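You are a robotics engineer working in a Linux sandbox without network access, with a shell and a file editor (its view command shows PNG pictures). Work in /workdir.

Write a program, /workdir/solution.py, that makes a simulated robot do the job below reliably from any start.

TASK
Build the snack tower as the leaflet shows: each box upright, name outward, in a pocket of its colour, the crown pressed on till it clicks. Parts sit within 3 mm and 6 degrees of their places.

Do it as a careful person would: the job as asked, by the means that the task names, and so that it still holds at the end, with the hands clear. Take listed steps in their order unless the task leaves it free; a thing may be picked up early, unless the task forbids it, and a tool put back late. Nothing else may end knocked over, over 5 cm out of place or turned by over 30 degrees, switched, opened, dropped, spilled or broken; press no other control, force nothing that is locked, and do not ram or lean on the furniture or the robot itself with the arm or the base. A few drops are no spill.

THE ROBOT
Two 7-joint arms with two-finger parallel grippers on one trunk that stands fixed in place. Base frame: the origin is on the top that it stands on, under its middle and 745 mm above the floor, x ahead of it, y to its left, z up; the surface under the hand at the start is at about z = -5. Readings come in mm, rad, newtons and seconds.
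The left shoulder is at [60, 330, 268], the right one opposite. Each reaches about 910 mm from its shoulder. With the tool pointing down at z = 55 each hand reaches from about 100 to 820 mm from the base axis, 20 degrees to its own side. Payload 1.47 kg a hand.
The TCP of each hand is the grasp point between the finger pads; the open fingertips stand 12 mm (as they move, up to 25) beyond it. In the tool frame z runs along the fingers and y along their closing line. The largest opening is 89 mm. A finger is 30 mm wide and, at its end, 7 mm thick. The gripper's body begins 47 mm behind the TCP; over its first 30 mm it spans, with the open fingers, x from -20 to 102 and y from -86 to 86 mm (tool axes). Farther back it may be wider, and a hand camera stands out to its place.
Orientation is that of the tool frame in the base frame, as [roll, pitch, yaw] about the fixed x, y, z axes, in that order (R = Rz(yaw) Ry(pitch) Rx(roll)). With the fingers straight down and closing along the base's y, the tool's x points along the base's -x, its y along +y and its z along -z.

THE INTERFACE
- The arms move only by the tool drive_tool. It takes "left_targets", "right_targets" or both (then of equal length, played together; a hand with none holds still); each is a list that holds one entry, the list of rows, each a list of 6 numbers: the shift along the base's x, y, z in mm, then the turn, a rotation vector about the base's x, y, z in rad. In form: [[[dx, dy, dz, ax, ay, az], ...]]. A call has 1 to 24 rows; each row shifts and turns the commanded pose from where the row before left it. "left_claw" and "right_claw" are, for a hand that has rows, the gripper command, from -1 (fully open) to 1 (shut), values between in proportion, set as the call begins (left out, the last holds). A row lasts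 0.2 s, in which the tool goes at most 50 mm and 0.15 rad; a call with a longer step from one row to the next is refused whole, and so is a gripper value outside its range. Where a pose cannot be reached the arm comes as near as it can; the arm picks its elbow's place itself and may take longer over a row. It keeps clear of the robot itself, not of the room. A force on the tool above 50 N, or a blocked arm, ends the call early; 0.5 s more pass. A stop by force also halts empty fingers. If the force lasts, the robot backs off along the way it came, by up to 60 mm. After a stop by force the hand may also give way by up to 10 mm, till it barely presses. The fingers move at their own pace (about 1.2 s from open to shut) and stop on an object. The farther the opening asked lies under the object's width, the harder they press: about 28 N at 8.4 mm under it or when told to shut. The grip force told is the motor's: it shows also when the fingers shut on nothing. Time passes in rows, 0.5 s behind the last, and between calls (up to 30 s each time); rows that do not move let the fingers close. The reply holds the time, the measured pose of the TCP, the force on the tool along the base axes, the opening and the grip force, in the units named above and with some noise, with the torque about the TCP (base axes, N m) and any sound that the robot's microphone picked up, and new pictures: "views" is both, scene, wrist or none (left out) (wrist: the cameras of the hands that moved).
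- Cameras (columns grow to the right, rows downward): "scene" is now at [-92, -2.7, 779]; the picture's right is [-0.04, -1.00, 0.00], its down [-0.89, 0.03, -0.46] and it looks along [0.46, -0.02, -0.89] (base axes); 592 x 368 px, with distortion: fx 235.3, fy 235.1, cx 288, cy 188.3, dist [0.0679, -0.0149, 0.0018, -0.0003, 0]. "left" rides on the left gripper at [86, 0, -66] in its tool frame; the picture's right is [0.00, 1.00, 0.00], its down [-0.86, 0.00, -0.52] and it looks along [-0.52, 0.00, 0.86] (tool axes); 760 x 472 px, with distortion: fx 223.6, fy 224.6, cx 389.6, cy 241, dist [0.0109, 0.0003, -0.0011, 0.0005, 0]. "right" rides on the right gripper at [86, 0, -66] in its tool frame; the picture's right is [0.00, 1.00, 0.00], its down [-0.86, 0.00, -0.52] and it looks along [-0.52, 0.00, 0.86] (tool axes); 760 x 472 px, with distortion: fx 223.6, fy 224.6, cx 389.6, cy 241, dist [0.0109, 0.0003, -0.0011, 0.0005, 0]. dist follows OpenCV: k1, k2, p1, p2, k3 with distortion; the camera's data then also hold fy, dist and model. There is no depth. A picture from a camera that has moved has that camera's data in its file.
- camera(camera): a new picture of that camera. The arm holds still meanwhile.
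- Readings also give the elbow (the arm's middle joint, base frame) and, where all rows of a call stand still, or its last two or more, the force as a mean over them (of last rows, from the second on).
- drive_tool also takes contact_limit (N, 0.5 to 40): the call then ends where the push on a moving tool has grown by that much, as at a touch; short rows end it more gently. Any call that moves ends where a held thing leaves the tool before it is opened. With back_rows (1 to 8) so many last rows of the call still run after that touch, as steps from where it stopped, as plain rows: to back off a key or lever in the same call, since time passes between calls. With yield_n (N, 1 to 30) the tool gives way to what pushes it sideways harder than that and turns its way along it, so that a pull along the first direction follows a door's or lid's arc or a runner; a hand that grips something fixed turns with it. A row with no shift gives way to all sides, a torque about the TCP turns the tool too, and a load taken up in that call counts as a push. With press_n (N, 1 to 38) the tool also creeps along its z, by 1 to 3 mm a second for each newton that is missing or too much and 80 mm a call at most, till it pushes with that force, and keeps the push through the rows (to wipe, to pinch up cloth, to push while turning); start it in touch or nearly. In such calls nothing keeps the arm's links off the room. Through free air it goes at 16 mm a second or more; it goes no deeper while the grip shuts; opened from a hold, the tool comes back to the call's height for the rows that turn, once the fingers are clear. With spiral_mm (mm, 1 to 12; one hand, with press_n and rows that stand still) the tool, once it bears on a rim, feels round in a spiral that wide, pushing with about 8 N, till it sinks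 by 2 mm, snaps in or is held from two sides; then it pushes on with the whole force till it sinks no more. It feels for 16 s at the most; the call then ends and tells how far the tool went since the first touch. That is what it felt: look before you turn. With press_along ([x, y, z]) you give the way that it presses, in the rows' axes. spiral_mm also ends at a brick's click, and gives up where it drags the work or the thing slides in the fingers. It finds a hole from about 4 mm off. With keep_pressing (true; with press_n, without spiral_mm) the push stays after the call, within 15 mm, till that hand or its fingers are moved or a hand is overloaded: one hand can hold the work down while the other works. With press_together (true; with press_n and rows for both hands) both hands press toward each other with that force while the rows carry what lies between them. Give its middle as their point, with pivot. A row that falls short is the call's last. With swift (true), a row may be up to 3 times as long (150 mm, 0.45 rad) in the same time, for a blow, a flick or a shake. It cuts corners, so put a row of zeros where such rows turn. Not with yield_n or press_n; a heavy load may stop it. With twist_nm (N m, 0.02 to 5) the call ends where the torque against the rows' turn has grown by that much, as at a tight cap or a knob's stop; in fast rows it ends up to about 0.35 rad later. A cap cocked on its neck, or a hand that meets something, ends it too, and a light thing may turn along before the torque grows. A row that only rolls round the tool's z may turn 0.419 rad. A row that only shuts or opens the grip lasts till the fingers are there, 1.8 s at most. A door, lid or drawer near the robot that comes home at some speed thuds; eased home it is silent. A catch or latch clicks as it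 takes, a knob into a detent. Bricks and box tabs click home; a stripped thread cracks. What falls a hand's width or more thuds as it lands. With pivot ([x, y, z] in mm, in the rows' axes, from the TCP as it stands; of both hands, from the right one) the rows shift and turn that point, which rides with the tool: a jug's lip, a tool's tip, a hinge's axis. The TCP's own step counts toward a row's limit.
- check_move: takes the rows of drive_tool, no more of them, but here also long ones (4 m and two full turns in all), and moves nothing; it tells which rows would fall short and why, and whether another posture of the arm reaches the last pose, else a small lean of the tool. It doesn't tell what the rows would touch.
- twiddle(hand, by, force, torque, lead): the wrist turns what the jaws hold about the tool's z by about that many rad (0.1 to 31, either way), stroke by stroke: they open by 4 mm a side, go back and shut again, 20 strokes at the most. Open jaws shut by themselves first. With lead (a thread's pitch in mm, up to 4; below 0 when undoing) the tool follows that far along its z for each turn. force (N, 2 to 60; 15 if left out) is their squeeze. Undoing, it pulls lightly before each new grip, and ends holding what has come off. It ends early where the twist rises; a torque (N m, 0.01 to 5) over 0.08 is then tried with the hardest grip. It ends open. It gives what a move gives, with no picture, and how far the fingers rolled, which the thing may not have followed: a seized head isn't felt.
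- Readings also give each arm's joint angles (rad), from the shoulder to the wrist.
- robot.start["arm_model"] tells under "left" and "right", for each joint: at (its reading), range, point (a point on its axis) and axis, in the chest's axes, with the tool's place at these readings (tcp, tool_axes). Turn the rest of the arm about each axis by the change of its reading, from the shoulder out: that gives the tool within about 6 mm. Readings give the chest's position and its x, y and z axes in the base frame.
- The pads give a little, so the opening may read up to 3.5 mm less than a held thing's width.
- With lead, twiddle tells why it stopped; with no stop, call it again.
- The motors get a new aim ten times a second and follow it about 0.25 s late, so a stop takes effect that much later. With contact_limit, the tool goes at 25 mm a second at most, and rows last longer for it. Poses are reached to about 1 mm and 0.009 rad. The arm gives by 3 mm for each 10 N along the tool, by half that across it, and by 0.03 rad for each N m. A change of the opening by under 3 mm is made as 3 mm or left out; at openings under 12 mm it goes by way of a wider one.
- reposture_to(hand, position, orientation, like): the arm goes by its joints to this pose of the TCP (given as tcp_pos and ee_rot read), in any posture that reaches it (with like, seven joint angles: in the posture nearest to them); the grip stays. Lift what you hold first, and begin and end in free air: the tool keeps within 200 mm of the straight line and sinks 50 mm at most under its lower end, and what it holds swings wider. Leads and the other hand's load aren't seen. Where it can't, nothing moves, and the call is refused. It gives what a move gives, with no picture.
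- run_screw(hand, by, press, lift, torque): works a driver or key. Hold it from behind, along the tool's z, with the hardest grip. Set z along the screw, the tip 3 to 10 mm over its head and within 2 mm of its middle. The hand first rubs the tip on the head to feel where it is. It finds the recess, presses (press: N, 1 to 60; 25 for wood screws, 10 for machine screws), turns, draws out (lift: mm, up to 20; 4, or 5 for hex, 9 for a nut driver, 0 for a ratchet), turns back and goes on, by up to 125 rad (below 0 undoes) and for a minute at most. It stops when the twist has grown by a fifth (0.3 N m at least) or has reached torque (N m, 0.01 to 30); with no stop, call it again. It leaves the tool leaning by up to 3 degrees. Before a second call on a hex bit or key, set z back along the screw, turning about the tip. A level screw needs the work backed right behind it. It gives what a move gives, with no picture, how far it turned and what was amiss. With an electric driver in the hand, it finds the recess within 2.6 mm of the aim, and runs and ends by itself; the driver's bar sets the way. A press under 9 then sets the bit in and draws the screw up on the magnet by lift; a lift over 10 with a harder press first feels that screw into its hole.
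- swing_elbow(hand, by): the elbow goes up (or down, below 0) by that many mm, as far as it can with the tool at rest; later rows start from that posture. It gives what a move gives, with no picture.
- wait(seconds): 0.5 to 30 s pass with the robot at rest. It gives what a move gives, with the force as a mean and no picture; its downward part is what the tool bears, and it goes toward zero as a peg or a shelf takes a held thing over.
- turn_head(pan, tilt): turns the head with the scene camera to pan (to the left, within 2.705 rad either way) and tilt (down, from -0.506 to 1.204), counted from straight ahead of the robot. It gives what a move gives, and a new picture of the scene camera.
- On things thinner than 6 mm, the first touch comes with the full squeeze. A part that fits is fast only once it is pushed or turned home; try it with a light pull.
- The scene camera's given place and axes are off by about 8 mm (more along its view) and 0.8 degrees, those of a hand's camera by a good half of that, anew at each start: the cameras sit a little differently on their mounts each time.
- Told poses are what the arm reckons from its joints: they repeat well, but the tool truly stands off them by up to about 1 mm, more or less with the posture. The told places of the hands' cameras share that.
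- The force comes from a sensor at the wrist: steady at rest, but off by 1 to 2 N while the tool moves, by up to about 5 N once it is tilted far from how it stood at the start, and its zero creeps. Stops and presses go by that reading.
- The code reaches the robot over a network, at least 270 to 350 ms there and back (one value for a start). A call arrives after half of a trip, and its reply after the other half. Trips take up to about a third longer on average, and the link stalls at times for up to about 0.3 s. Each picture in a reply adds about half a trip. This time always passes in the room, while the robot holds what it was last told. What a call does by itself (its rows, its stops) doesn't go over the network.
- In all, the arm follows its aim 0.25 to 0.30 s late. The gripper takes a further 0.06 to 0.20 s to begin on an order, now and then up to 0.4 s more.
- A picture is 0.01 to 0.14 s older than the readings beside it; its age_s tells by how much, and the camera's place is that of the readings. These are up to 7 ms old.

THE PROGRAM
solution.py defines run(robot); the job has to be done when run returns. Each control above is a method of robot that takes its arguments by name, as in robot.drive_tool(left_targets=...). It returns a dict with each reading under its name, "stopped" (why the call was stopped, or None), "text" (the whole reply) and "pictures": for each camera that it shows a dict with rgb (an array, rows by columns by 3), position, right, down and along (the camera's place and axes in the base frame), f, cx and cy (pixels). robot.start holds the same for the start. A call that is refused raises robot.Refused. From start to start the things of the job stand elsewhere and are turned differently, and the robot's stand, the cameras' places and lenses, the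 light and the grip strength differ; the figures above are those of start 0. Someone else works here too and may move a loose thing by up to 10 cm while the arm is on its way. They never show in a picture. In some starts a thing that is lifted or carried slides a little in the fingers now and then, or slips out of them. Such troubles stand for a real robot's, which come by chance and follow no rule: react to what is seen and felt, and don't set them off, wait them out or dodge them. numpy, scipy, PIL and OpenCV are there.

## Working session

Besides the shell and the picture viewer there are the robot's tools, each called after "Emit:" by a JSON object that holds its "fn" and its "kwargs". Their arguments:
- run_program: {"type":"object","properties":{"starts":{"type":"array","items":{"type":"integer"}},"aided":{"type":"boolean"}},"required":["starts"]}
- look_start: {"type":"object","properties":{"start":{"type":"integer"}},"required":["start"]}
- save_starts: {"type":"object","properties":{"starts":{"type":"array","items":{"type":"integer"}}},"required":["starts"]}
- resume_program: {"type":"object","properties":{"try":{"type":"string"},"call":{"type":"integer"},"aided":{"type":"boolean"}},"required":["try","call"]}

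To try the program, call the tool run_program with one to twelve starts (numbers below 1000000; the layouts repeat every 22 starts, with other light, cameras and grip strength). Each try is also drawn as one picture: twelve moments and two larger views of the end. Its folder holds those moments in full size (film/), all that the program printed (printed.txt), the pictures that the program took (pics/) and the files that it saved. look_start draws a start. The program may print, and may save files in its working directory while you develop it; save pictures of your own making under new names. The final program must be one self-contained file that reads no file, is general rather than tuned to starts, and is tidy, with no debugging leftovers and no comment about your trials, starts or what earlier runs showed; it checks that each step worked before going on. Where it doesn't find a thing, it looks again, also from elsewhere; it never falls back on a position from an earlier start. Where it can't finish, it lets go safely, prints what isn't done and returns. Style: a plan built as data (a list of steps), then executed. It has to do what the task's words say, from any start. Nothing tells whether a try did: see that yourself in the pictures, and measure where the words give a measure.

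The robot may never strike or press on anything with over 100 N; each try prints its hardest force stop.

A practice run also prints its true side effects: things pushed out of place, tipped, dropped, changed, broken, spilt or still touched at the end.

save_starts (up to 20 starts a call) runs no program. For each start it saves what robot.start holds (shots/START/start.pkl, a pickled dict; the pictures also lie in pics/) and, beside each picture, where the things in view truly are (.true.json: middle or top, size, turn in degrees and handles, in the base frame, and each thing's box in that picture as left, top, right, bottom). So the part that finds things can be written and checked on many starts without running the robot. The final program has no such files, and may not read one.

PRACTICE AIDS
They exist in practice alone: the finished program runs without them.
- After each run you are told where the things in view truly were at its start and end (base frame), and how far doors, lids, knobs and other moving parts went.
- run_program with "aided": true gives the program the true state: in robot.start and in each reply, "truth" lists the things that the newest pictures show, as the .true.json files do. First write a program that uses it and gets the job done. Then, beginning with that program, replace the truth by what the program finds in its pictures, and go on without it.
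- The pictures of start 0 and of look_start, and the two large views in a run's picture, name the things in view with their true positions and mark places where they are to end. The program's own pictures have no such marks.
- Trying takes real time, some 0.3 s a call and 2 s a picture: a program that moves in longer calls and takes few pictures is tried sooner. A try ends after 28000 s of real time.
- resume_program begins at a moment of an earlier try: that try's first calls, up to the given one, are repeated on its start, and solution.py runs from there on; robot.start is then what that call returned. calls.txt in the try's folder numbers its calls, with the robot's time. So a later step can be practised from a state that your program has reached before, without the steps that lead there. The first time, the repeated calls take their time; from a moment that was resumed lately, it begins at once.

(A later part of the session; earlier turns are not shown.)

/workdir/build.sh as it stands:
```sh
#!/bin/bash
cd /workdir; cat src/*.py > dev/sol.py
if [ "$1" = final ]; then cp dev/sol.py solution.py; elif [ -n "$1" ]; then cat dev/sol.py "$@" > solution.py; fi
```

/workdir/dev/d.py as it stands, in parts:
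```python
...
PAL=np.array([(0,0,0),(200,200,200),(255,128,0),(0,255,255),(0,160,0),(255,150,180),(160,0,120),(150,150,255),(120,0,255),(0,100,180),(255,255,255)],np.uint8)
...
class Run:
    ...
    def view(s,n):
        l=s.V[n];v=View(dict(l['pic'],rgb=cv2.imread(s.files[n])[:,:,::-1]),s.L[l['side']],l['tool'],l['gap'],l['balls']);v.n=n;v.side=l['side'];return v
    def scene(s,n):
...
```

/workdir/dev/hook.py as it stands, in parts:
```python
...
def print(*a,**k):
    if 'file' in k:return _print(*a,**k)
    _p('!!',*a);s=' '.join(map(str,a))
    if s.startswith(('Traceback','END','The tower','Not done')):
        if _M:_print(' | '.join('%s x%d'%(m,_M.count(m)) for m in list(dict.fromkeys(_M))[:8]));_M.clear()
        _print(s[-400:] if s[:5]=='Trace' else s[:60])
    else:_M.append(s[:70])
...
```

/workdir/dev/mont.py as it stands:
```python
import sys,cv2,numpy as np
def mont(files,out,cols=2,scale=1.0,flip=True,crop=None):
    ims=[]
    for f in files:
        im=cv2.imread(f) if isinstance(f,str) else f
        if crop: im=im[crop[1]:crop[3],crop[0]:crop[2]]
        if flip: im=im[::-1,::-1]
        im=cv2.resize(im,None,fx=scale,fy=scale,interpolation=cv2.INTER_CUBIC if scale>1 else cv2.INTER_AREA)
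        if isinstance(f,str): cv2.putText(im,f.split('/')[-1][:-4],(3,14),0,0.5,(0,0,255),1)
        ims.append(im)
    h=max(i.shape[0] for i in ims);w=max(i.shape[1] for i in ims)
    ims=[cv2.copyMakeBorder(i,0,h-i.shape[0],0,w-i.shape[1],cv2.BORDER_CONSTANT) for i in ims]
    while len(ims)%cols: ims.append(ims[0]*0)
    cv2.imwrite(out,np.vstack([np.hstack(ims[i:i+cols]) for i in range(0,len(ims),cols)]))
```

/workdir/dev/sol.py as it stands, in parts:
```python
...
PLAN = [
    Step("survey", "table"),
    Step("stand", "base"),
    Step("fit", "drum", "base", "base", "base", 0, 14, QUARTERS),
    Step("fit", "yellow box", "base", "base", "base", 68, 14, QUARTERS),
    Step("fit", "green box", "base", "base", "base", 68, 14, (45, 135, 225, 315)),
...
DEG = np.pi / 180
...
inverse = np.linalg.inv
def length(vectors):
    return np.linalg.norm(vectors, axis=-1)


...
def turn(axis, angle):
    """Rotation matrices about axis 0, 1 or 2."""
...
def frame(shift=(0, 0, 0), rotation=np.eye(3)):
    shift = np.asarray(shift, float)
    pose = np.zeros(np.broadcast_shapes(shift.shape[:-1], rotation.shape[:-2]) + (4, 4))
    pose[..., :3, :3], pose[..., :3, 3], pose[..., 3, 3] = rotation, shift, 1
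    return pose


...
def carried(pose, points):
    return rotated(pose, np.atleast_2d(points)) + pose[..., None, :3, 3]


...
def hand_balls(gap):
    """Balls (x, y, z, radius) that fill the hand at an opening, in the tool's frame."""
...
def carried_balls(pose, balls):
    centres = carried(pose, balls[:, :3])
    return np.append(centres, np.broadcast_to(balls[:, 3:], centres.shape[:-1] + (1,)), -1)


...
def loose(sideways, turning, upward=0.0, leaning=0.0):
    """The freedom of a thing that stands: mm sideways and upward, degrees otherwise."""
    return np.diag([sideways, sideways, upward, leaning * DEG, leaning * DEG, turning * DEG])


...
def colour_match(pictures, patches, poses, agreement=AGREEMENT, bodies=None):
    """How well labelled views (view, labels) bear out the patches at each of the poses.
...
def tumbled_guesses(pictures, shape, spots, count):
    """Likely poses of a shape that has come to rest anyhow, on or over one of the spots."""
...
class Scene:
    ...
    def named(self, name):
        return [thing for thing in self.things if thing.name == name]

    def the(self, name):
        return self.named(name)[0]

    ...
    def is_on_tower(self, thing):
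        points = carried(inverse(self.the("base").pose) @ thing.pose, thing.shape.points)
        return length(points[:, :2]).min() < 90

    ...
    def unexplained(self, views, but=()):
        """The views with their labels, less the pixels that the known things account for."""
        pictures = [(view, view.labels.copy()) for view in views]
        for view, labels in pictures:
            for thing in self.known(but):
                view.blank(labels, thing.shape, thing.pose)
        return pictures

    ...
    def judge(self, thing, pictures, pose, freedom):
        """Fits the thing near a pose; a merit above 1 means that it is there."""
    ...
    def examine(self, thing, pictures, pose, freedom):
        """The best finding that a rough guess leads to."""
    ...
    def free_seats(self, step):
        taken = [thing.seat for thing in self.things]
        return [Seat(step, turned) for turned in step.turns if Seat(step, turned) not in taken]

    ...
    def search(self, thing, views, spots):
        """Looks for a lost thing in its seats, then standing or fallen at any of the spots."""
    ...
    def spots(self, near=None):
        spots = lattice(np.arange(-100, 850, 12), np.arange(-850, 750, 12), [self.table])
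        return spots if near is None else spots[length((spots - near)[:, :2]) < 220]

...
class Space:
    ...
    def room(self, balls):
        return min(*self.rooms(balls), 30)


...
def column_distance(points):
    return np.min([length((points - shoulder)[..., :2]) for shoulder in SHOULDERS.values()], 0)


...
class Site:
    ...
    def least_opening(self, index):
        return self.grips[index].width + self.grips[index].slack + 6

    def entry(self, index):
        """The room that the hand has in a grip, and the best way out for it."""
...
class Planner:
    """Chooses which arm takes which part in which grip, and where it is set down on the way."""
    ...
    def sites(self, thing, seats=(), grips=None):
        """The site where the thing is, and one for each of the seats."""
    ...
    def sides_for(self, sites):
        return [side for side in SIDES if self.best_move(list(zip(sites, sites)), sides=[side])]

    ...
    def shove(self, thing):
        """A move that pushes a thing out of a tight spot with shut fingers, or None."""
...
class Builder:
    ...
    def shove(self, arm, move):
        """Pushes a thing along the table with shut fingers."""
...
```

View /tmp/a.png

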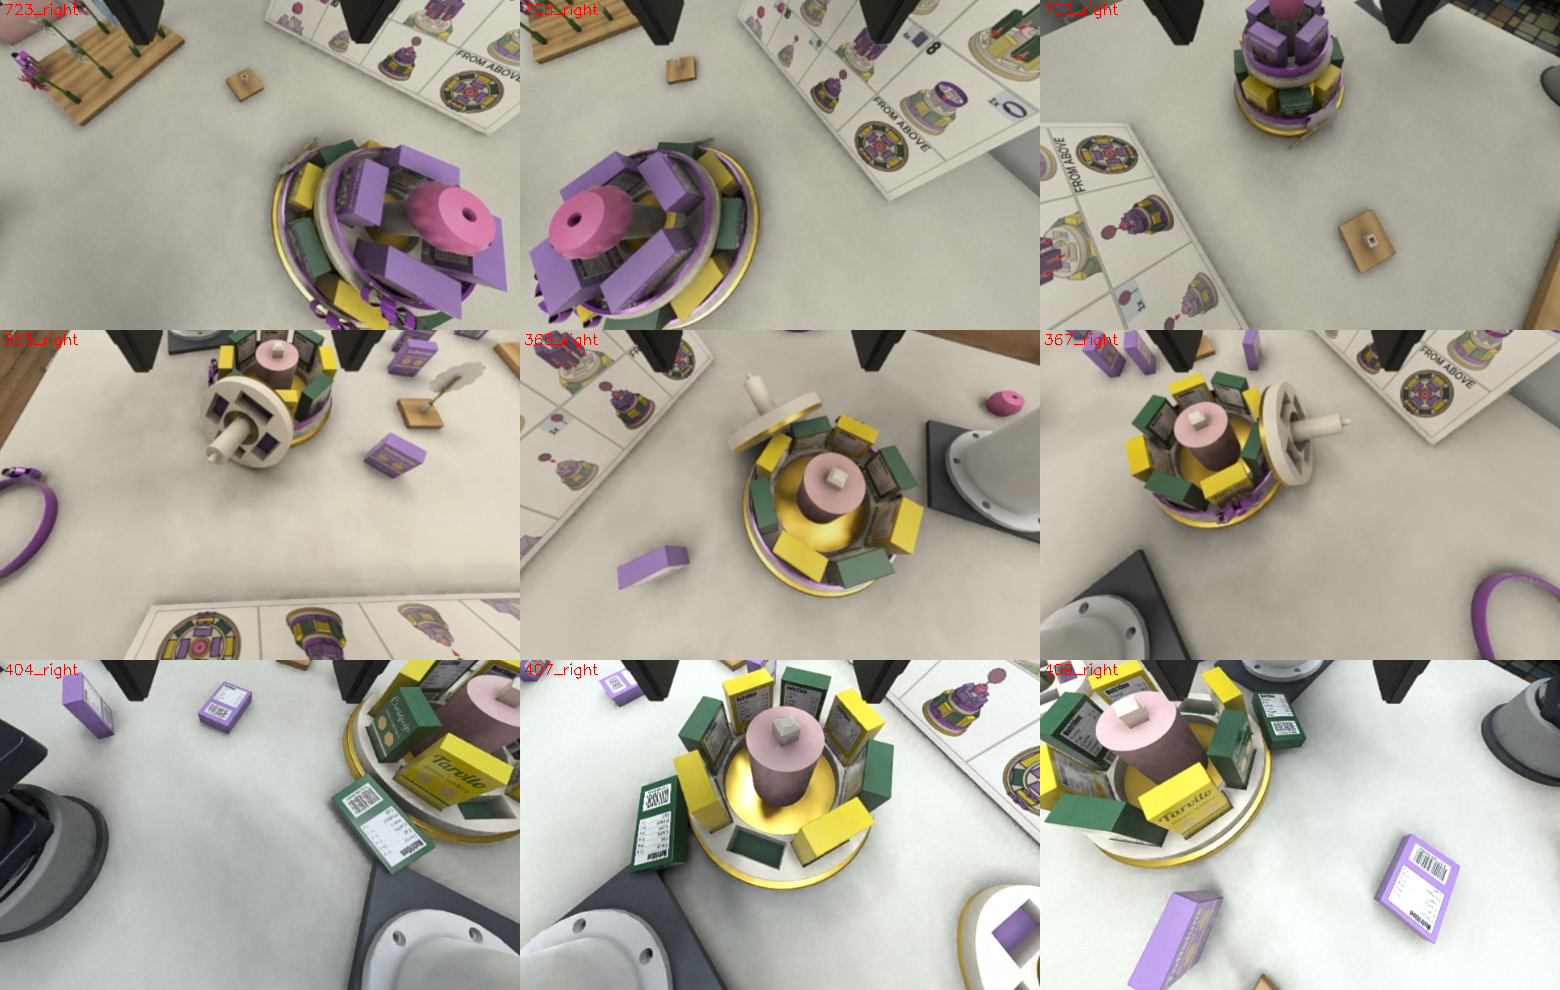

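```bash
cd /workdir/dev; cat > t78.py <<'E'
from d import *
R=Run('035_start98');sc=R.scene(96);
sc2=R.scene(None)
t=[x for x in sc.named('green box') if x.seat is None][0]
V=[R.view(n) for n in (92,93,94)]
sc.search(t,V,sc.spots(np.array([186,-222,0])));print(t.pose.round(2))
P=Planner(sc);print('on tower',sc.is_on_tower(t),length(carried(inverse(sc.the('base').pose)@t.pose,t.shape.points)[:,:2]).min())
pts=carried(t.pose,t.shape.points);print('low',pts[:,2].min()-sc.table,'col',column_distance(pts).min(),column_distance(pts).max())
src,goals=P.sites(t,sc.free_seats(PLAN[4]))
print(P.sides_for([src]),P.sides_for(goals))
ok=[i for i in range(len(src.grips)) if np.isfinite(src.least_costs[i])]
r=sorted([(src.entry(i)[0],src.space.room(carried_balls(src.tools[i],hand_balls(round(src.least_opening(i))))),src.grips[i].width,i) for i in ok])[::-1][:8];print(np.array(r))
print(P.shove(t))
sc.is_on_tower=lambda t:False
m=P.shove(t);print(m and (m.cost,m.side,m.goal.pose[:3,3]-m.source.pose[:3,3]))
pickle.dump(t.pose,open('/tmp/p98.pkl','wb'))
R=Run('035_start96');sc=R.scene(86);t=sc.the('tier');t.pose=None
V=[R.view(n) for n in (86,87,88)];pics=sc.unexplained(V);spots=sc.spots(np.array([376,-309,0]))
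for g in tumbled_guesses(pics,t.shape,spots,4)[:16]:
    f=sc.examine(t,pics,g,loose(2,4,2,4));print(carried(g,t.shape.points).mean(0).round(),g[:3,2].round(2),'m%.2f q%.2f s%.2f w%d n%d'%(f.merit,f.quality,f.support,f.weight,f.count))
print([x for x in R.V[86]['truth'] if 'tier' in x['name']])
E
OMP_NUM_THREADS=1 python t78.py; grep -n "def tier_shape" -B32 -A16 ../src/20_shapes.py
```

```text
[[   0.79   -0.28   -0.54  186.  ]
 [  -0.51    0.18   -0.84 -222.71]
 [   0.33    0.94   -0.      5.94]
 [   0.      0.      0.      1.  ]]
on tower False 91.82712078941292
low 0.5517229839014632 col 87.91452666545496 172.44390531190356
[] ['right']
[[   0.      0.08   42.    469.  ]
 [   0.     -2.2    42.    277.  ]
 [   0.     -2.29   42.   1429.  ]
 [   0.     -2.71   42.    949.  ]
 [   0.     -3.05   42.    950.  ]
 [   0.     -3.05   42.    951.  ]
 [   0.     -3.24   42.   1237.  ]
 [   0.     -3.53   42.   1427.  ]]
None
None
[ 583. -395.   62.] [ 0. -1. -0.] m0.11 q-0.29 s0.28 w1183 n85
[ 583. -395.   62.] [ 0. -1. -0.] m0.02 q-0.42 s0.27 w803 n210
[ 613. -252.   16.] [0.36 0.93 0.01] m-0.58 q-0.97 s0.00 w776 n240
[ 575. -393.   68.] [ 0.02 -1.   -0.02] m-0.10 q-0.81 s0.39 w849 n238
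[ 583. -395.   62.] [-0.  1.  0.] m0.20 q-0.50 s0.49 w585 n205
[ 583. -395.   62.] [-0.  1.  0.] m0.26 q-0.40 s0.51 w480 n202
[ 613. -252.   16.] [-0.36 -0.93 -0.01] m-0.98 q-1.64 s0.00 w387 n246
[ 575. -393.   68.] [-0.02  1.    0.02] m0.07 q-0.86 s0.59 w580 n142
[ 583. -395.   62.] [-0.  1.  0.] m0.24 q-0.62 s0.62 w647 n190
[ 583. -395.   62.] [-0.  1.  0.] m0.20 q-0.52 s0.52 w559 n203
[ 613. -252.   16.] [-0.36 -0.93 -0.01] m-0.99 q-1.64 s0.00 w608 n198
[ 575. -393.   68.] [-0.02  1.    0.02] m0.14 q-0.62 s0.51 w396 n126
[ 583. -395.   62.] [ 0. -1. -0.] m0.08 q-0.32 s0.27 w688 n210
[ 583. -395.   62.] [ 0. -1. -0.] m0.15 q-0.22 s0.28 w1051 n85
[ 613. -252.   16.] [0.36 0.93 0.01] m-0.55 q-0.92 s0.00 w748 n213
[ 575. -393.   68.] [ 0.02 -1.   -0.02] m-0.08 q-0.76 s0.37 w735 n239
[{'name': 'upper tier', 'centre': [371.0, -305.0, 63.0], 'size': [122.0, 122.0, 82.0], 'yaw': 43.0, 'tilt': 68, 'foot_top_z': [-23.0, 148.0]}]
148-        inside = (abs(offsets @ along) < 23) & (abs(offsets @ inward) < 11)
149-        shape.patches[inside, 6] = ANY
150-        shape.rectangle(middle + top * Z, 22.4 * along, 10.4 * inward, 6)
151-        shape.face(middle + floor * Z, 22 * along, 10 * inward, colour)
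152-
153-
154-def base_shape():
155-    shape = Shape()
156-    shape.lathe([(95, 0), (95, 14), (88.5, 14)], GOLD)
157-    shape.lathe([(88.5, 14), (88.5, 30), (55.4, 30)], PALE)
158-    shape.lathe([(50, 14), (12, 14)], GOLD)
159-    shape.block((-7, -7, 14), (7, 7, 28), ANY, edged=False)
160-    add_pockets(shape, (YELLOW, GREEN) * 4, 68, 14, 30)
161-    shape.circle(88.5, 30)
162-    shape.circle(55.4, 30)
163-    shape.rounds.append((88.5, 0, 30, False))
164-    return shape
165-
166-
167-def drum_shape():
168-    shape = Shape()
169-    shape.lathe([(10, 0), (28, 0)], PINK)
170-    shape.rod(28, 0, 79, PINK)
171-    shape.lathe([(28, 79), (10, 79)], PINK)
172-    shape.block((-7, -7, 79), (7, 7, 92.3), ANY)
173-    shape.rectangle(92.3 * Z, 7 * X, 7 * Y, 2)
174-    shape.rectangle(0 * Z, 7.3 * X, 7.3 * Y, 2)
175-    shape.circle(28, 79)
176-    shape.circle(28, 0.5)
177-    return shape
178-
179-
180:def tier_shape():
181-    shape = Shape()
182-    shape.lathe([(12, 0), (61, 0), (61, 6)], GOLD)
183-    shape.lathe([(61, 6), (61, 18.4), (24.7, 18.4)], PALE)
184-    shape.lathe([(24, 6), (13, 6)], GOLD)
185-    shape.rod(12, 15, 72, ANY)
186-    shape.lathe([(12, 72), (4, 72), (4, 82)], ANY)
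187-    add_pockets(shape, (LILAC,) * 4, 37, 6, 18.4)
188-    for radius, height in ((61, 18.4), (24.7, 18.4), (12, 72)):
189-        shape.circle(radius, height)
190-    shape.rounds.append((61, 0, 18.4, False))
191-    return shape
192-
193-
194-def box_shape(colour, height):
195-    """A snack box: two biscuits and a stripe in front, a label and a bar code behind."""
196-    shape = Shape(pitch=3)
```

```bash
cd /workdir/dev; cat > t79.py <<'E'
from d import *
R=Run('035_start96');sc=R.scene(86);t=sc.the('tier');t.pose=None
for ns in ((86,87,88),(98,99,100),(112,113,114)):
  V=[R.view(n) for n in ns];pics=sc.unexplained(V);spots=sc.spots(np.array([376,-309,0]))
  spots=spots[cKDTree(sc.clutter.data[:,:2]).query(spots[:,:2])[0]>25]
  F=[(sc.examine(t,pics,g,loose(2,4,2,4)),g) for g in tumbled_guesses(pics,t.shape,spots,4)]
  for f,g in F[:4]+sorted(F,key=lambda x:-x[0].merit)[:2]:
    print(carried(g,t.shape.points).mean(0).round(),g[:3,2].round(2),'m%.2f q%.2f s%.2f w%d n%d'%(f.merit,f.quality,f.support,f.weight,f.count))
  best=None
  for h in range(-60,-20,5):
    for k in range(0,90,15):
      Rm=turn(2,h*DEG)@turn(1,68*DEG)@turn(2,k*DEG);g=frame((371,-305,63),Rm)@frame(-41*Z)
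      f=sc.judge(t,pics,g,loose(2,4,2,4))
      if best is None or f.merit>best.merit:best=f
  f=best;print('TRUE',carried(f.pose,t.shape.points).mean(0).round(),f.pose[:3,2].round(2),'m%.2f q%.2f s%.2f w%d n%d'%(f.merit,f.quality,f.support,f.weight,f.count),colour_match(pics,t.shape.patches,f.pose),colour_match(pics,t.shape.patches,F[0][1]))
  if ns[0]==86:mont([PAL[l] for v,l in pics],'/tmp/a.png',3,1.0,crop=(120,0,640,330))
E
OMP_NUM_THREADS=1 python t79.py
```

```text
[ 555. -103.  160.] [ 0.05 -0.31 -0.95] m1.11 q2.12 s0.33 w110 n149
[ 555. -103.  160.] [ 0.05 -0.31 -0.95] m1.13 q1.92 s0.35 w129 n148
[ 532. -149.  231.] [-0.33 -0.78  0.54] m0.52 q0.29 s0.34 w201 n52
[ 542. -185.  213.] [0.44 0.4  0.8 ] m1.16 q0.77 s0.70 w350 n0
[ 542. -185.  213.] [0.44 0.4  0.8 ] m1.16 q0.77 s0.70 w350 n0
[ 555. -103.  160.] [ 0.05 -0.31 -0.95] m1.13 q1.92 s0.35 w129 n148
TRUE [ 351. -289.   52.] [ 0.71 -0.6   0.37] m1.07 q0.13 s1.00 w4530 n537 Match(gain=np.float64(60.82544419485646), quality=np.float64(0.012950954238190378), weight=np.float64(4676.59942241874)) Match(gain=np.float64(111.841184379591), quality=np.float64(0.8483023336439627), weight=np.float64(111.841184379591))
[ 233. -172.  -46.] [-0.65  0.76  0.04] m0.00 q0.00 s0.00 w0 n35
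[ 231. -195.  -54.] [ 0.59 -0.59 -0.55] m0.00 q0.00 s0.00 w0 n0
[ 238. -229.  -10.] [ 0.84 -0.44 -0.31] m-0.24 q-0.39 s0.00 w137 n18
[ 240. -170.  -36.] [-0.68  0.73  0.02] m0.07 q0.12 s0.00 w321 n39
[ 240. -170.  -36.] [-0.68  0.73  0.02] m0.31 q0.52 s0.00 w320 n39
[ 240. -170.  -36.] [-0.68  0.73  0.02] m0.07 q0.12 s0.00 w321 n39
TRUE [ 351. -289.   52.] [ 0.71 -0.6   0.37] m0.89 q-0.17 s1.00 w4708 n539 Match(gain=np.float64(-551.7663349693445), quality=np.float64(-0.11252114894329525), weight=np.float64(4883.667800685236)) Match(gain=np.float64(40.84122514360371), quality=np.float64(0.058432195374951805), weight=np.float64(678.9507219698125))
[ 535. -414.  184.] [-0.85 -0.37 -0.37] m-0.02 q-0.28 s0.15 w214 n43
[ 313. -267.  -59.] [ 0.44 -0.72 -0.54] m-0.05 q-0.09 s0.00 w151 n100
[ 323. -266.  -63.] [ 0.46 -0.78 -0.42] m0.02 q0.04 s0.00 w175 n112
[ 323. -266.  -63.] [ 0.46 -0.78 -0.42] m-0.23 q-0.38 s0.00 w263 n269
[ 313. -267.  -59.] [ 0.44 -0.72 -0.54] m0.13 q0.21 s0.00 w155 n100
[ 323. -266.  -63.] [ 0.46 -0.78 -0.42] m0.02 q0.04 s0.00 w175 n112
TRUE [ 352. -288.   52.] [ 0.7  -0.61  0.37] m0.81 q0.10 s0.75 w3527 n599 Match(gain=np.float64(-164.54315802254868), quality=np.float64(-0.04323981906807), weight=np.float64(3785.361853238047)) Match(gain=np.float64(-28.012051008159826), quality=np.float64(-0.07673942822270528), weight=np.float64(345.0281433797777))
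```

View /tmp/a.png

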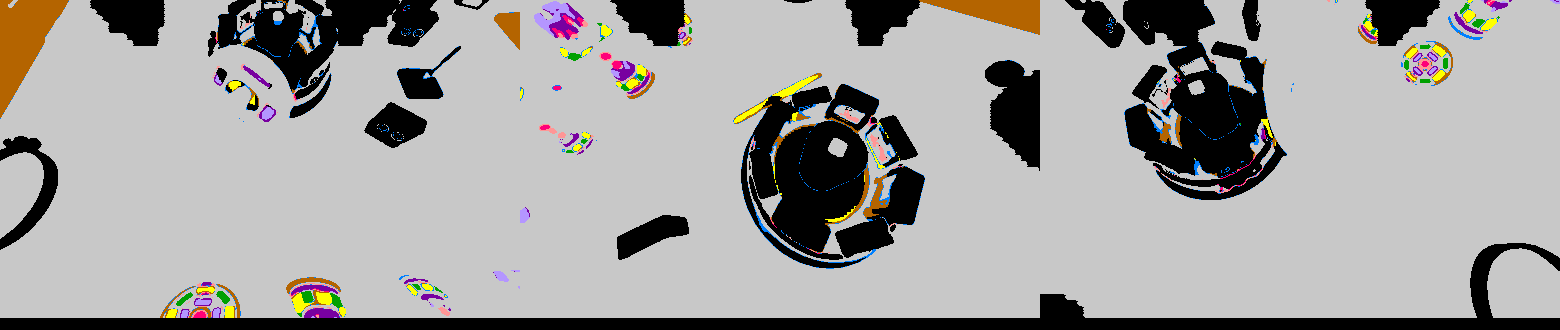

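```bash
cd /workdir/runs; for d in 03[345]_*; do if grep -q "tower is built" $d/trace.txt; then echo -n "${d:9} "; for p in topper "small hoop" crown; do echo -n "$(grep "track $p" $d/trace.txt | grep off | tail -1 | sed 's/.*off//') "; done; echo $(grep -c "MOVE.* topper" $d/trace.txt) $(grep -c "MOVE.* small" $d/trace.txt) $(grep -c "MOVE.* large" $d/trace.txt); fi; done; cat ../dev/err.py
```

```text
66  [ 0.5  0.3 -0.5  2.4  1.6  0.2]  [-0.3  1.5  0.8 -0.5 -0.1  0. ]  [-0.6 -0.5  0.5  0.1  0.5 -0. ] 1 2 1
67  [-0.  -0.4 -0.6  2.3  0.7 -0.3]  [ 0.   0.4  0.6 -0.1 -0.1 -1. ]  [ 0.2 -0.2  1.   0.2  0.2  0.1] 1 3 1
68  [-0.1 -0.3 -1.2  2.5  0.7  1.2]  [ 0.5  0.9  0.6 -0.4 -0.1 -0. ]  [-0.  -0.4  0.4 -0.1  0.2  0.6] 1 3 1
69  [-0.4 -0.4 -0.8  1.7 -1.3 -0.8]  [ 0.2  1.5  0.5 -0.2  0.1  0. ]  [ 0.1 -0.   0.7 -0.2 -0.1 -0.8] 1 2 2
70  [ 0.3 -0.4 -1.3  2.5  0.6 -0.2]  [-0.1  0.4  0.8 -0.1  0.2  2. ]  [-0.7 -0.3  0.9  0.   0.3 -0. ] 1 3 1
71  [ 0.4 -0.4 -1.1  1.5  1.7 -0.8]  [ 0.5  0.8  0.5 -0.4 -0.1 -0. ]  [-0.1 -0.3  0.3  0.   0.3 -0.5] 1 3 1
72  [ 0.3 -0.6 -2.   3.2  0.3  0.2]  [ 0.6  1.1  0.7 -0.3  0.2 -1. ]  [-0.1  0.8  1.6  0.6 -0.2 -0.3] 2 2 1
73  [ 0.   0.1 -0.8  3.1  0.4 -1.9]  [ 0.4  0.6  0.1 -0.   0.1  1. ]  [-0.2  0.  -0.1 -0.2 -0.3 -1.3] 1 2 4
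74  [-0.3 -0.3 -0.6  2.1 -1.3  0.1]  [ 0.2  0.1  0.1 -0.1  0.1  0. ]  [ 0.6 -0.3  0.7 -0.7 -0.3 -0.2] 1 2 2
75  [ 0.3 -0.3 -1.   3.2 -0.1  0.5]  [ 0.   0.7  0.5 -0.2  0.3  1. ]  [-0.4  0.2  0.9  0.2 -0.1  0.8] 1 2 3
76  [-0.1  0.  -0.9  2.  -1.9 -0. ]  [ 0.1  0.7  0.5 -0.1  0.1  1. ]  [-0.1 -0.2  1.1 -0.1 -0.4 -0.9] 1 2 1
77  [ 0.1 -0.1 -0.9  2.7  0.8  0. ]  [-0.1  1.1  0.7 -0.  -0.   1. ]  [-0.4 -0.5  0.5 -0.1  0.3 -0.2] 1 2 1
108  [ 0.4  0.1 -1.2  3.   0.8  0.3]  [ 1.3  1.4  0.3 -0.2  0.1 -0. ]  [-0.   0.5  0.3  0.2 -0.   0.2] 1 2 1
78  [-0.1 -0.1 -0.8  2.3  1.3  0.1]  [-1.3  1.2  0.6 -0.2 -0.1 -2. ]  [ 0.3  0.1  0.6 -0.1 -0.1  0.3] 1 1 1
80  [ 0.3 -0.  -0.9  2.7  0.4  0.5]  [-0.2  0.3  0.9  0.2  0.1  1. ]  [-0.6 -0.2  1.   0.4  0.6  0.7] 1 2 1
81  [ 0.2 -0.2 -0.7  2.7  0.3  0.6]  [0.2 0.9 0.9 0.2 0.1 0. ]  [ 0.3 -0.5  0.7 -0.3  0.   0. ] 1 3 1
82  [-0.2 -0.3 -0.7  2.4 -1.2 -0. ]  [ 0.7  0.3  0.3 -0.1  0.2 -1. ]  [ 0.5 -0.5 -0.2  0.1 -0.1 -0.5] 1 2 2
83  [-0.1 -0.3 -1.   2.8  0.2 -0.3]  [-0.3  0.8  0.4 -0.2 -0.2  0. ]  [ 0.1 -0.2  0.4  0.   0.2  0.6] 1 3 1
84  [-0.6  0.1 -1.1  2.1 -1.8  0.3]  [-0.2  0.3  0.7 -0.2 -0.1  0. ]  [ 0.2 -0.3  0.8 -0.1 -0.7 -0.1] 1 3 2
85  [ 0.2 -0.4 -1.   2.6  0.  -0.8]  [ 0.1  0.2  0.3 -0.4  0.   1. ]  [-0.  -0.4  0.5 -0.4  0.  -0.3] 1 2 2
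86  [-0.3 -0.4 -1.   2.8  0.   0.1]  [ 0.1  0.5  0.4 -0.2 -0.3 -0. ]  [-0.3  0.   1.1  0.6 -0.2  0.4] 1 2 1
87  [-0.1 -0.4 -0.9  1.9 -1.1 -0.1]  [ 0.3  0.6  0.7  0.2  0.4 -0. ]  [-0.  -0.5  0.8 -0.4 -0.1 -0.1] 1 2 1
95  [ 0.1  0.1 -1.   2.3  0.9  0.2]  [ 0.2  0.8  0.2 -0.4  0.   2. ]  [ 0.2  0.4  0.6 -0.2  0.4  0.4] 1 2 1
100  [ 0.3  0.1 -1.   2.5  1.3 -0. ]  [-0.3  0.6  0.4 -0.2 -0.1  1. ]  [ 0.7 -0.4  0.5 -0.2 -0.3  0.3] 3 2 2
88  [ 0.3 -0.2 -1.   2.3  1.5  0.4]  [-0.1  0.6  1.2 -0.5 -0.2  1. ]  [-0.5 -0.2  1.3  0.1  0.4  0.1] 2 2 1
89  [ 0.1 -0.4 -0.8  2.5 -0.4  0.1]  [-0.   0.2  0.5 -0.2 -0.4  1. ]  [ 0.3 -0.3  0.6 -0.2  0.2  0.4] 13 2 2
91  [-0.3 -0.3 -1.4  2.7 -0.7 -0.2]  [ 0.6  1.8  0.7 -0.4 -0.2  1. ]  [ 0.1  0.3  0.9 -0.3 -0.5  1.4] 3 2 3
92  [-0.  -0.  -0.7  2.7 -0.2  0.2]  [-0.1  0.4  0.3  0.  -0.1  2. ]  [ 0.  -0.5  0.5 -0.2  0.2  0.7] 9 3 1
93  [-0.  -0.3 -0.7  2.  -0.4  0.3]  [ 0.1  0.5  0.3  0.  -0.2 -1. ]  [-0.3 -0.5  0.4  0.2  0.1  0.2] 2 3 1
94  [-0.2 -0.  -0.8  1.6 -2.   0.8]  [0.1 0.  0.2 0.  0.1 0. ]  [ 0.4 -0.6  0.3 -0.  -0.1  0. ] 3 2 1
97  [-0.8  0.5 -0.5  2.8 -0.9 -2.3]  [0.7 1.  0.3 0.3 0.1 1. ]  [-0.   0.4  0.2  0.  -0.7 -0.7] 3 2 4
99  [ 0.1  0.1 -0.4  2.7  1.1 -0.3]  [ 0.4  0.1  0.6 -0.4 -0.1 -2. ]  [-0.8 -0.5  0.3 -0.1  0.2 -0.1] 2 3 2
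# my base / tier estimate minus truth through a run
from d import *
np.set_printoptions(precision=1)
for d in sorted(glob.glob(f'/workdir/runs/{sys.argv[1]}*')):
    R=Run(d.split('/')[-1]);o=[];last=None
    for n in range(22,len(R.V)):
        st=R.V[n]['state']
        if st['done']==last or st['done'] not in(3,5,6,8,9,11,13):continue
        T={x['name']:truepose(x) for x in R.V[n]['truth']}
        if 'tower base' not in T:continue
        last=st['done'];r=[]
        for i,nm in ((0,'tower base'),(1,'upper tier'))[:1+(last>8)]:
            if nm in T:e=xyzw(st['things'][i]['pose'])-xyzw(T[nm]);e[3]=(e[3]+45)%90-45;r.append(' '.join('%.1f'%x for x in e[:4]))
        o.append(f'{last}:'+' / '.join(r))
    print(d.split('_')[-1],' | '.join(o))
```

```bash
cd /workdir; ./build.sh; python -m pyflakes dev/sol.py 2>&1 | head; python -m pycodestyle --max-line-length=110 dev/sol.py 2>&1 | head -3; awk 'length>100' dev/sol.py | wc -l; awk 'length>110{print FILENAME": "FNR": "length}' src/*.py; grep -n ' $' src/*.py; cat src/00_head.py src/10_math.py; sed -n 1,147p src/20_shapes.py; sed -n 194,212p src/20_shapes.py
```

```text
python3.13: No module named pyflakes
python3.13: No module named pycodestyle
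47
src/37_colour.py: 10: 134
src/40_kinds.py: 55: 112
src/40_kinds.py: 93: 111
src/60_planner.py: 78: 112
src/40_kinds.py:117:    Kind("tier", tier_shape(), (0.4, 0.82), 
src/40_kinds.py:123:    Kind("drum", drum_shape(), (0.85, 0.78), 
src/40_kinds.py:128:    Kind("crown", crown_shape(), (0.9, 0.8), 
"""Builds the snack tower of the leaflet with the two arms and their hand cameras.

The job is the list PLAN.  For each step the part is found in the pictures, a grip is chosen
that works both where it stands and where it belongs, and the result is checked by sight.
Lengths are in mm, angles in rad and poses are 4x4 matrices.  A part's own frame has its
origin under its middle, z up and its front (name, bow, sign) towards -y.
"""
from collections import namedtuple
from contextlib import contextmanager, suppress
from copy import copy
from functools import cached_property, lru_cache
from itertools import chain, product

import cv2
import numpy as np
from scipy.sparse.csgraph import dijkstra
from scipy.spatial import Delaunay, cKDTree
from scipy.spatial.transform import Rotation


# ---------------------------------------------------------------- geometry

X, Y, Z = np.eye(3)
DEG = np.pi / 180
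CHANCE = np.random.default_rng(0)
inverse = np.linalg.inv


def length(vectors):
    return np.linalg.norm(vectors, axis=-1)


def unit(vectors):
    return vectors / np.maximum(length(vectors), 1e-9)[..., None]


def turn(axis, angle):
    """Rotation matrices about axis 0, 1 or 2."""
    angle = np.asarray(angle, float)
    i, j = (axis + 1) % 3, (axis + 2) % 3
    matrix = np.zeros(angle.shape + (3, 3))
    matrix[..., axis, axis] = 1
    matrix[..., i, i] = matrix[..., j, j] = np.cos(angle)
    matrix[..., j, i] = np.sin(angle)
    matrix[..., i, j] = -matrix[..., j, i]
    return matrix


def frame(shift=(0, 0, 0), rotation=np.eye(3)):
    shift = np.asarray(shift, float)
    pose = np.zeros(np.broadcast_shapes(shift.shape[:-1], rotation.shape[:-2]) + (4, 4))
    pose[..., :3, :3], pose[..., :3, 3], pose[..., 3, 3] = rotation, shift, 1
    return pose


def spin(angle):
    return frame(rotation=turn(2, angle))


def rotated(pose, vectors):
    return vectors @ np.swapaxes(pose[..., :3, :3], -1, -2)


def carried(pose, points):
    return rotated(pose, np.atleast_2d(points)) + pose[..., None, :3, 3]


def nudged(pose, twist):
    """The pose shifted by twist[:3] and turned by twist[3:] about its origin, in outer axes."""
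    twist = np.array(twist, float)
    rotation = Rotation.from_rotvec(twist[..., 3:]).as_matrix()
    return frame(pose[:3, 3] + twist[..., :3], rotation @ pose[:3, :3])


def twist_between(start, end):
    rotation = Rotation.from_matrix(end[:3, :3] @ start[:3, :3].T)
    return np.r_[end[:3, 3] - start[:3, 3], rotation.as_rotvec()]


def apart(first, second):
    """Distance and angle between two poses."""
    twist = twist_between(first, second)
    return length(twist[:3]), length(twist[3:])


def is_near(first, second, distance, degrees):
    return np.all(np.less(apart(first, second), (distance, degrees * DEG)))


def spread(span, pitch):
    """Evenly spaced fractions of a span, about one pitch apart."""
    count = max(1, round(span / pitch))
    return (np.arange(count) + 0.5) / count


def lattice(*axes):
    return np.stack(np.meshgrid(*axes, indexing="ij"), -1).reshape(-1, len(axes))



def gridded(points, pitch):
    return np.unique(np.round(points / pitch), axis=0) * pitch

# ---------------------------------------------------------------- shapes of the parts

(UNSEEN, PALE, OTHER, YELLOW, GREEN, LILAC, VIOLET, PINK, MAGENTA, WOOD, GLARE,
 GOLD, STRAW, LABEL, BARE, ANY) = range(16)


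class Shape:
    """A rigid thing as coloured patches, edges and the solids that hide what is behind it.

    A patch is its middle, its area vector and its colour.  An edge point is its place, its
    direction and two normals, if any: of a surface that must be seen edge-on for it to be an
    outline, and of one that must face away.
    """

    def __init__(self, pitch=5):
        self.pitch = pitch
        self.patches, self.edges = np.zeros((0, 7)), np.zeros((0, 12))
        self.blocks, self.rounds = [], []

    def add_patches(self, points, areas, colour):
        areas = np.broadcast_to(areas, points.shape)
        self.patches = np.r_[self.patches, np.c_[points, areas, np.full(len(points), colour)]]

    def add_edges(self, points, ways, edge_on=0, averted=0):
        self.edges = np.r_[self.edges, np.hstack(np.broadcast_arrays(points, ways, edge_on, averted))]

    def line(self, start, end, pitch=4):
        way = np.subtract(end, start)
        self.add_edges(start + (0.08 + 0.84 * spread(length(way), pitch))[:, None] * way, unit(way))

    def circle(self, radius, height, wall=0, grazing=0.0):
        """With wall 1 or -1 it counts only where the wall outside or inside it faces away,
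        or is seen from above at less than the grazing angle."""
        axes = turn(2, 2 * np.pi * spread(10 * np.sqrt(radius), 1))
        self.add_edges(radius * axes[..., 0] + height * Z, axes[..., 1],
                       averted=wall * axes[..., 0] - grazing * Z)

    def rectangle(self, middle, u, v, pitch=4):
        corners = middle + np.array([u + v, v - u, -u - v, u - v])
        for k in range(4):
            self.line(corners[k - 1], corners[k], pitch)

    def face(self, middle, u, v, colour):
        """A flat patchwork with half sides u and v that faces along u x v."""
        steps = 2 * lattice(*(spread(2 * length(half), self.pitch) for half in (u, v))) - 1
        self.add_patches(middle + steps @ [u, v], 4 * np.cross(u, v) / len(steps), colour)

    def block(self, low, high, colour, edged=True):
        middle, half = np.add(low, high) / 2, np.diag(np.subtract(high, low) / 2)
        self.blocks.append((low, high))
        for k in range(3):
            u, v, w = half[k - 2], half[k - 1], half[k]
            self.face(middle + w, u, v, colour)
            self.face(middle - w, v, u, colour)
            for corner in (u + v, v - u, -u - v, u - v) if edged else ():
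                self.line(middle + corner - w, middle + corner + w, np.sqrt(length(w) / 2))

    def lathe(self, profile, colour):
        """A surface of revolution; its profile (radius, height) runs from foot to top."""
        for (r0, z0), (r1, z1) in zip(profile, profile[1:]):
            fractions = spread(np.hypot(r1 - r0, z1 - z0), self.pitch)
            for fraction in fractions:
                radius, height = r0 + fraction * (r1 - r0), z0 + fraction * (z1 - z0)
                out = turn(2, 2 * np.pi * spread(2 * np.pi * radius, self.pitch))[..., 0]
                share = 2 * np.pi * radius / len(out) / len(fractions)
                self.add_patches(radius * out + height * Z,
                                 share * ((z1 - z0) * out - (r1 - r0) * Z), colour)

    def rod(self, radius, foot, top, colour):
        self.lathe([(radius, foot), (radius, top)], colour)
        self.rounds.append((radius, foot, top, False))
        out = turn(2, 2 * np.pi * spread(72, 1))[..., 0]
        for height in foot + (top - foot) * spread(top - foot, self.pitch):
            self.add_edges(radius * out + height * Z, Z, edge_on=out)

    @cached_property
    def points(self):
        return self.patches[self.patches[:, 6] != BARE, :3]

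    @cached_property
    def tree(self):
        return cKDTree(self.points)

    @cached_property
    def beads(self):
        """Some of the points, as balls of no size."""
        points = CHANCE.permutation(self.points)[:200]
        return np.c_[points, np.zeros(len(points))]

    def resting(self, rotation):
        """The pose, so turned, in which the shape rests on the origin."""
        points = self.points @ rotation.T
        return frame(-np.r_[points[:, :2].mean(0), points[:, 2].min()], rotation)

    def edges_along(self, way):
        """The shape with only those edges that run one way."""
        shape = copy(self)
        shape.edges = self.edges[abs(self.edges[:, 3:6] @ way) > 0.9]
        return shape

    def hides(self, points, eye, grown):
        """Which points the solids, grown by so much, hide from the eye (all in own frame)."""
        rays = eye - points + 1e-7
        hidden = np.zeros(len(points), bool)
        for low, high in self.blocks:
            a, b = (np.subtract(low, grown) - points) / rays, (np.add(high, grown) - points) / rays
            near, far = np.minimum(a, b).max(1), np.maximum(a, b).min(1)
            hidden |= np.maximum(near, 0) < np.minimum(far, 1)
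        flat = (rays[:, :2] ** 2).sum(1)
        nearest = -(points[:, :2] * rays[:, :2]).sum(1) / flat
        for radius, foot, top, hollow in self.rounds:
            radius = radius if hollow else radius + grown
            square = nearest ** 2 - ((points[:, :2] ** 2).sum(1) - radius ** 2) / flat
            half = np.sqrt(np.maximum(square, 0))
            a, b = ((level - points[:, 2]) / rays[:, 2] for level in (foot - grown, top + grown))
            near, far = np.minimum(a, b).clip(0, 1), np.maximum(a, b).clip(0, 1)
            if hollow:
                hit = np.any([(near < t) & (t < far) for t in (nearest - half, nearest + half)], 0)
            else:
                hit = np.maximum(near, nearest - half) < np.minimum(far, nearest + half)
            hidden |= hit & (square > 0)
        return hidden


class Assembly(Shape):
    """Parts that have been fitted together, as one shape in the frame of the first."""

    def __init__(self, parts):
        super().__init__()
        self.members = [(part.shape, inverse(parts[0].pose) @ part.pose) for part in parts]
        for shape, pose in self.members:
            self.add_patches(carried(pose, shape.patches[:, :3]),
                             rotated(pose, shape.patches[:, 3:6]), shape.patches[:, 6])
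            self.add_edges(carried(pose, shape.edges[:, :3]),
                           *(rotated(pose, shape.edges[:, k:k + 3]) for k in (3, 6, 9)))

    def hides(self, points, eye, grown):
        return np.any([shape.hides(carried(inverse(pose), points), carried(inverse(pose), eye), grown)
                       for shape, pose in self.members], 0)


def add_pockets(shape, colours, radius, floor, top):
    for k, colour in enumerate(colours):
        along, inward, _ = turn(2, 2 * np.pi * k / len(colours)).T
        middle = -radius * inward
        offsets = shape.patches[:, :3] - middle
def box_shape(colour, height):
    """A snack box: two biscuits and a stripe in front, a label and a bar code behind."""
    shape = Shape(pitch=3)
    shape.block((-20.8, -8.85, 0.1), (20.8, 8.85, height - 0.2), colour)
    x, y, z = shape.patches[:, :3].T
    for half, low, high in ((16.5, 0.45, 0.95), (15, 0.1, 0.36)):
        shape.patches[(y > 8.8) & (abs(x) < half) & (z > low * height) & (z < high * height),
                      6] = LABEL
        shape.rectangle(9 * Y + (low + high) / 2 * height * Z, half * X,
                        (high - low) / 2 * height * Z, 8)
    shape.patches[(y < -8.8) & (np.hypot(abs(x) - 9.3, z - 0.54 * height) < 6.7), 6] = WOOD
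    for level in (0.35, 0.39):
        shape.line((-21, -9, level * height), (21, -9, level * height), 6)
    return shape


BAND = 17.8
```

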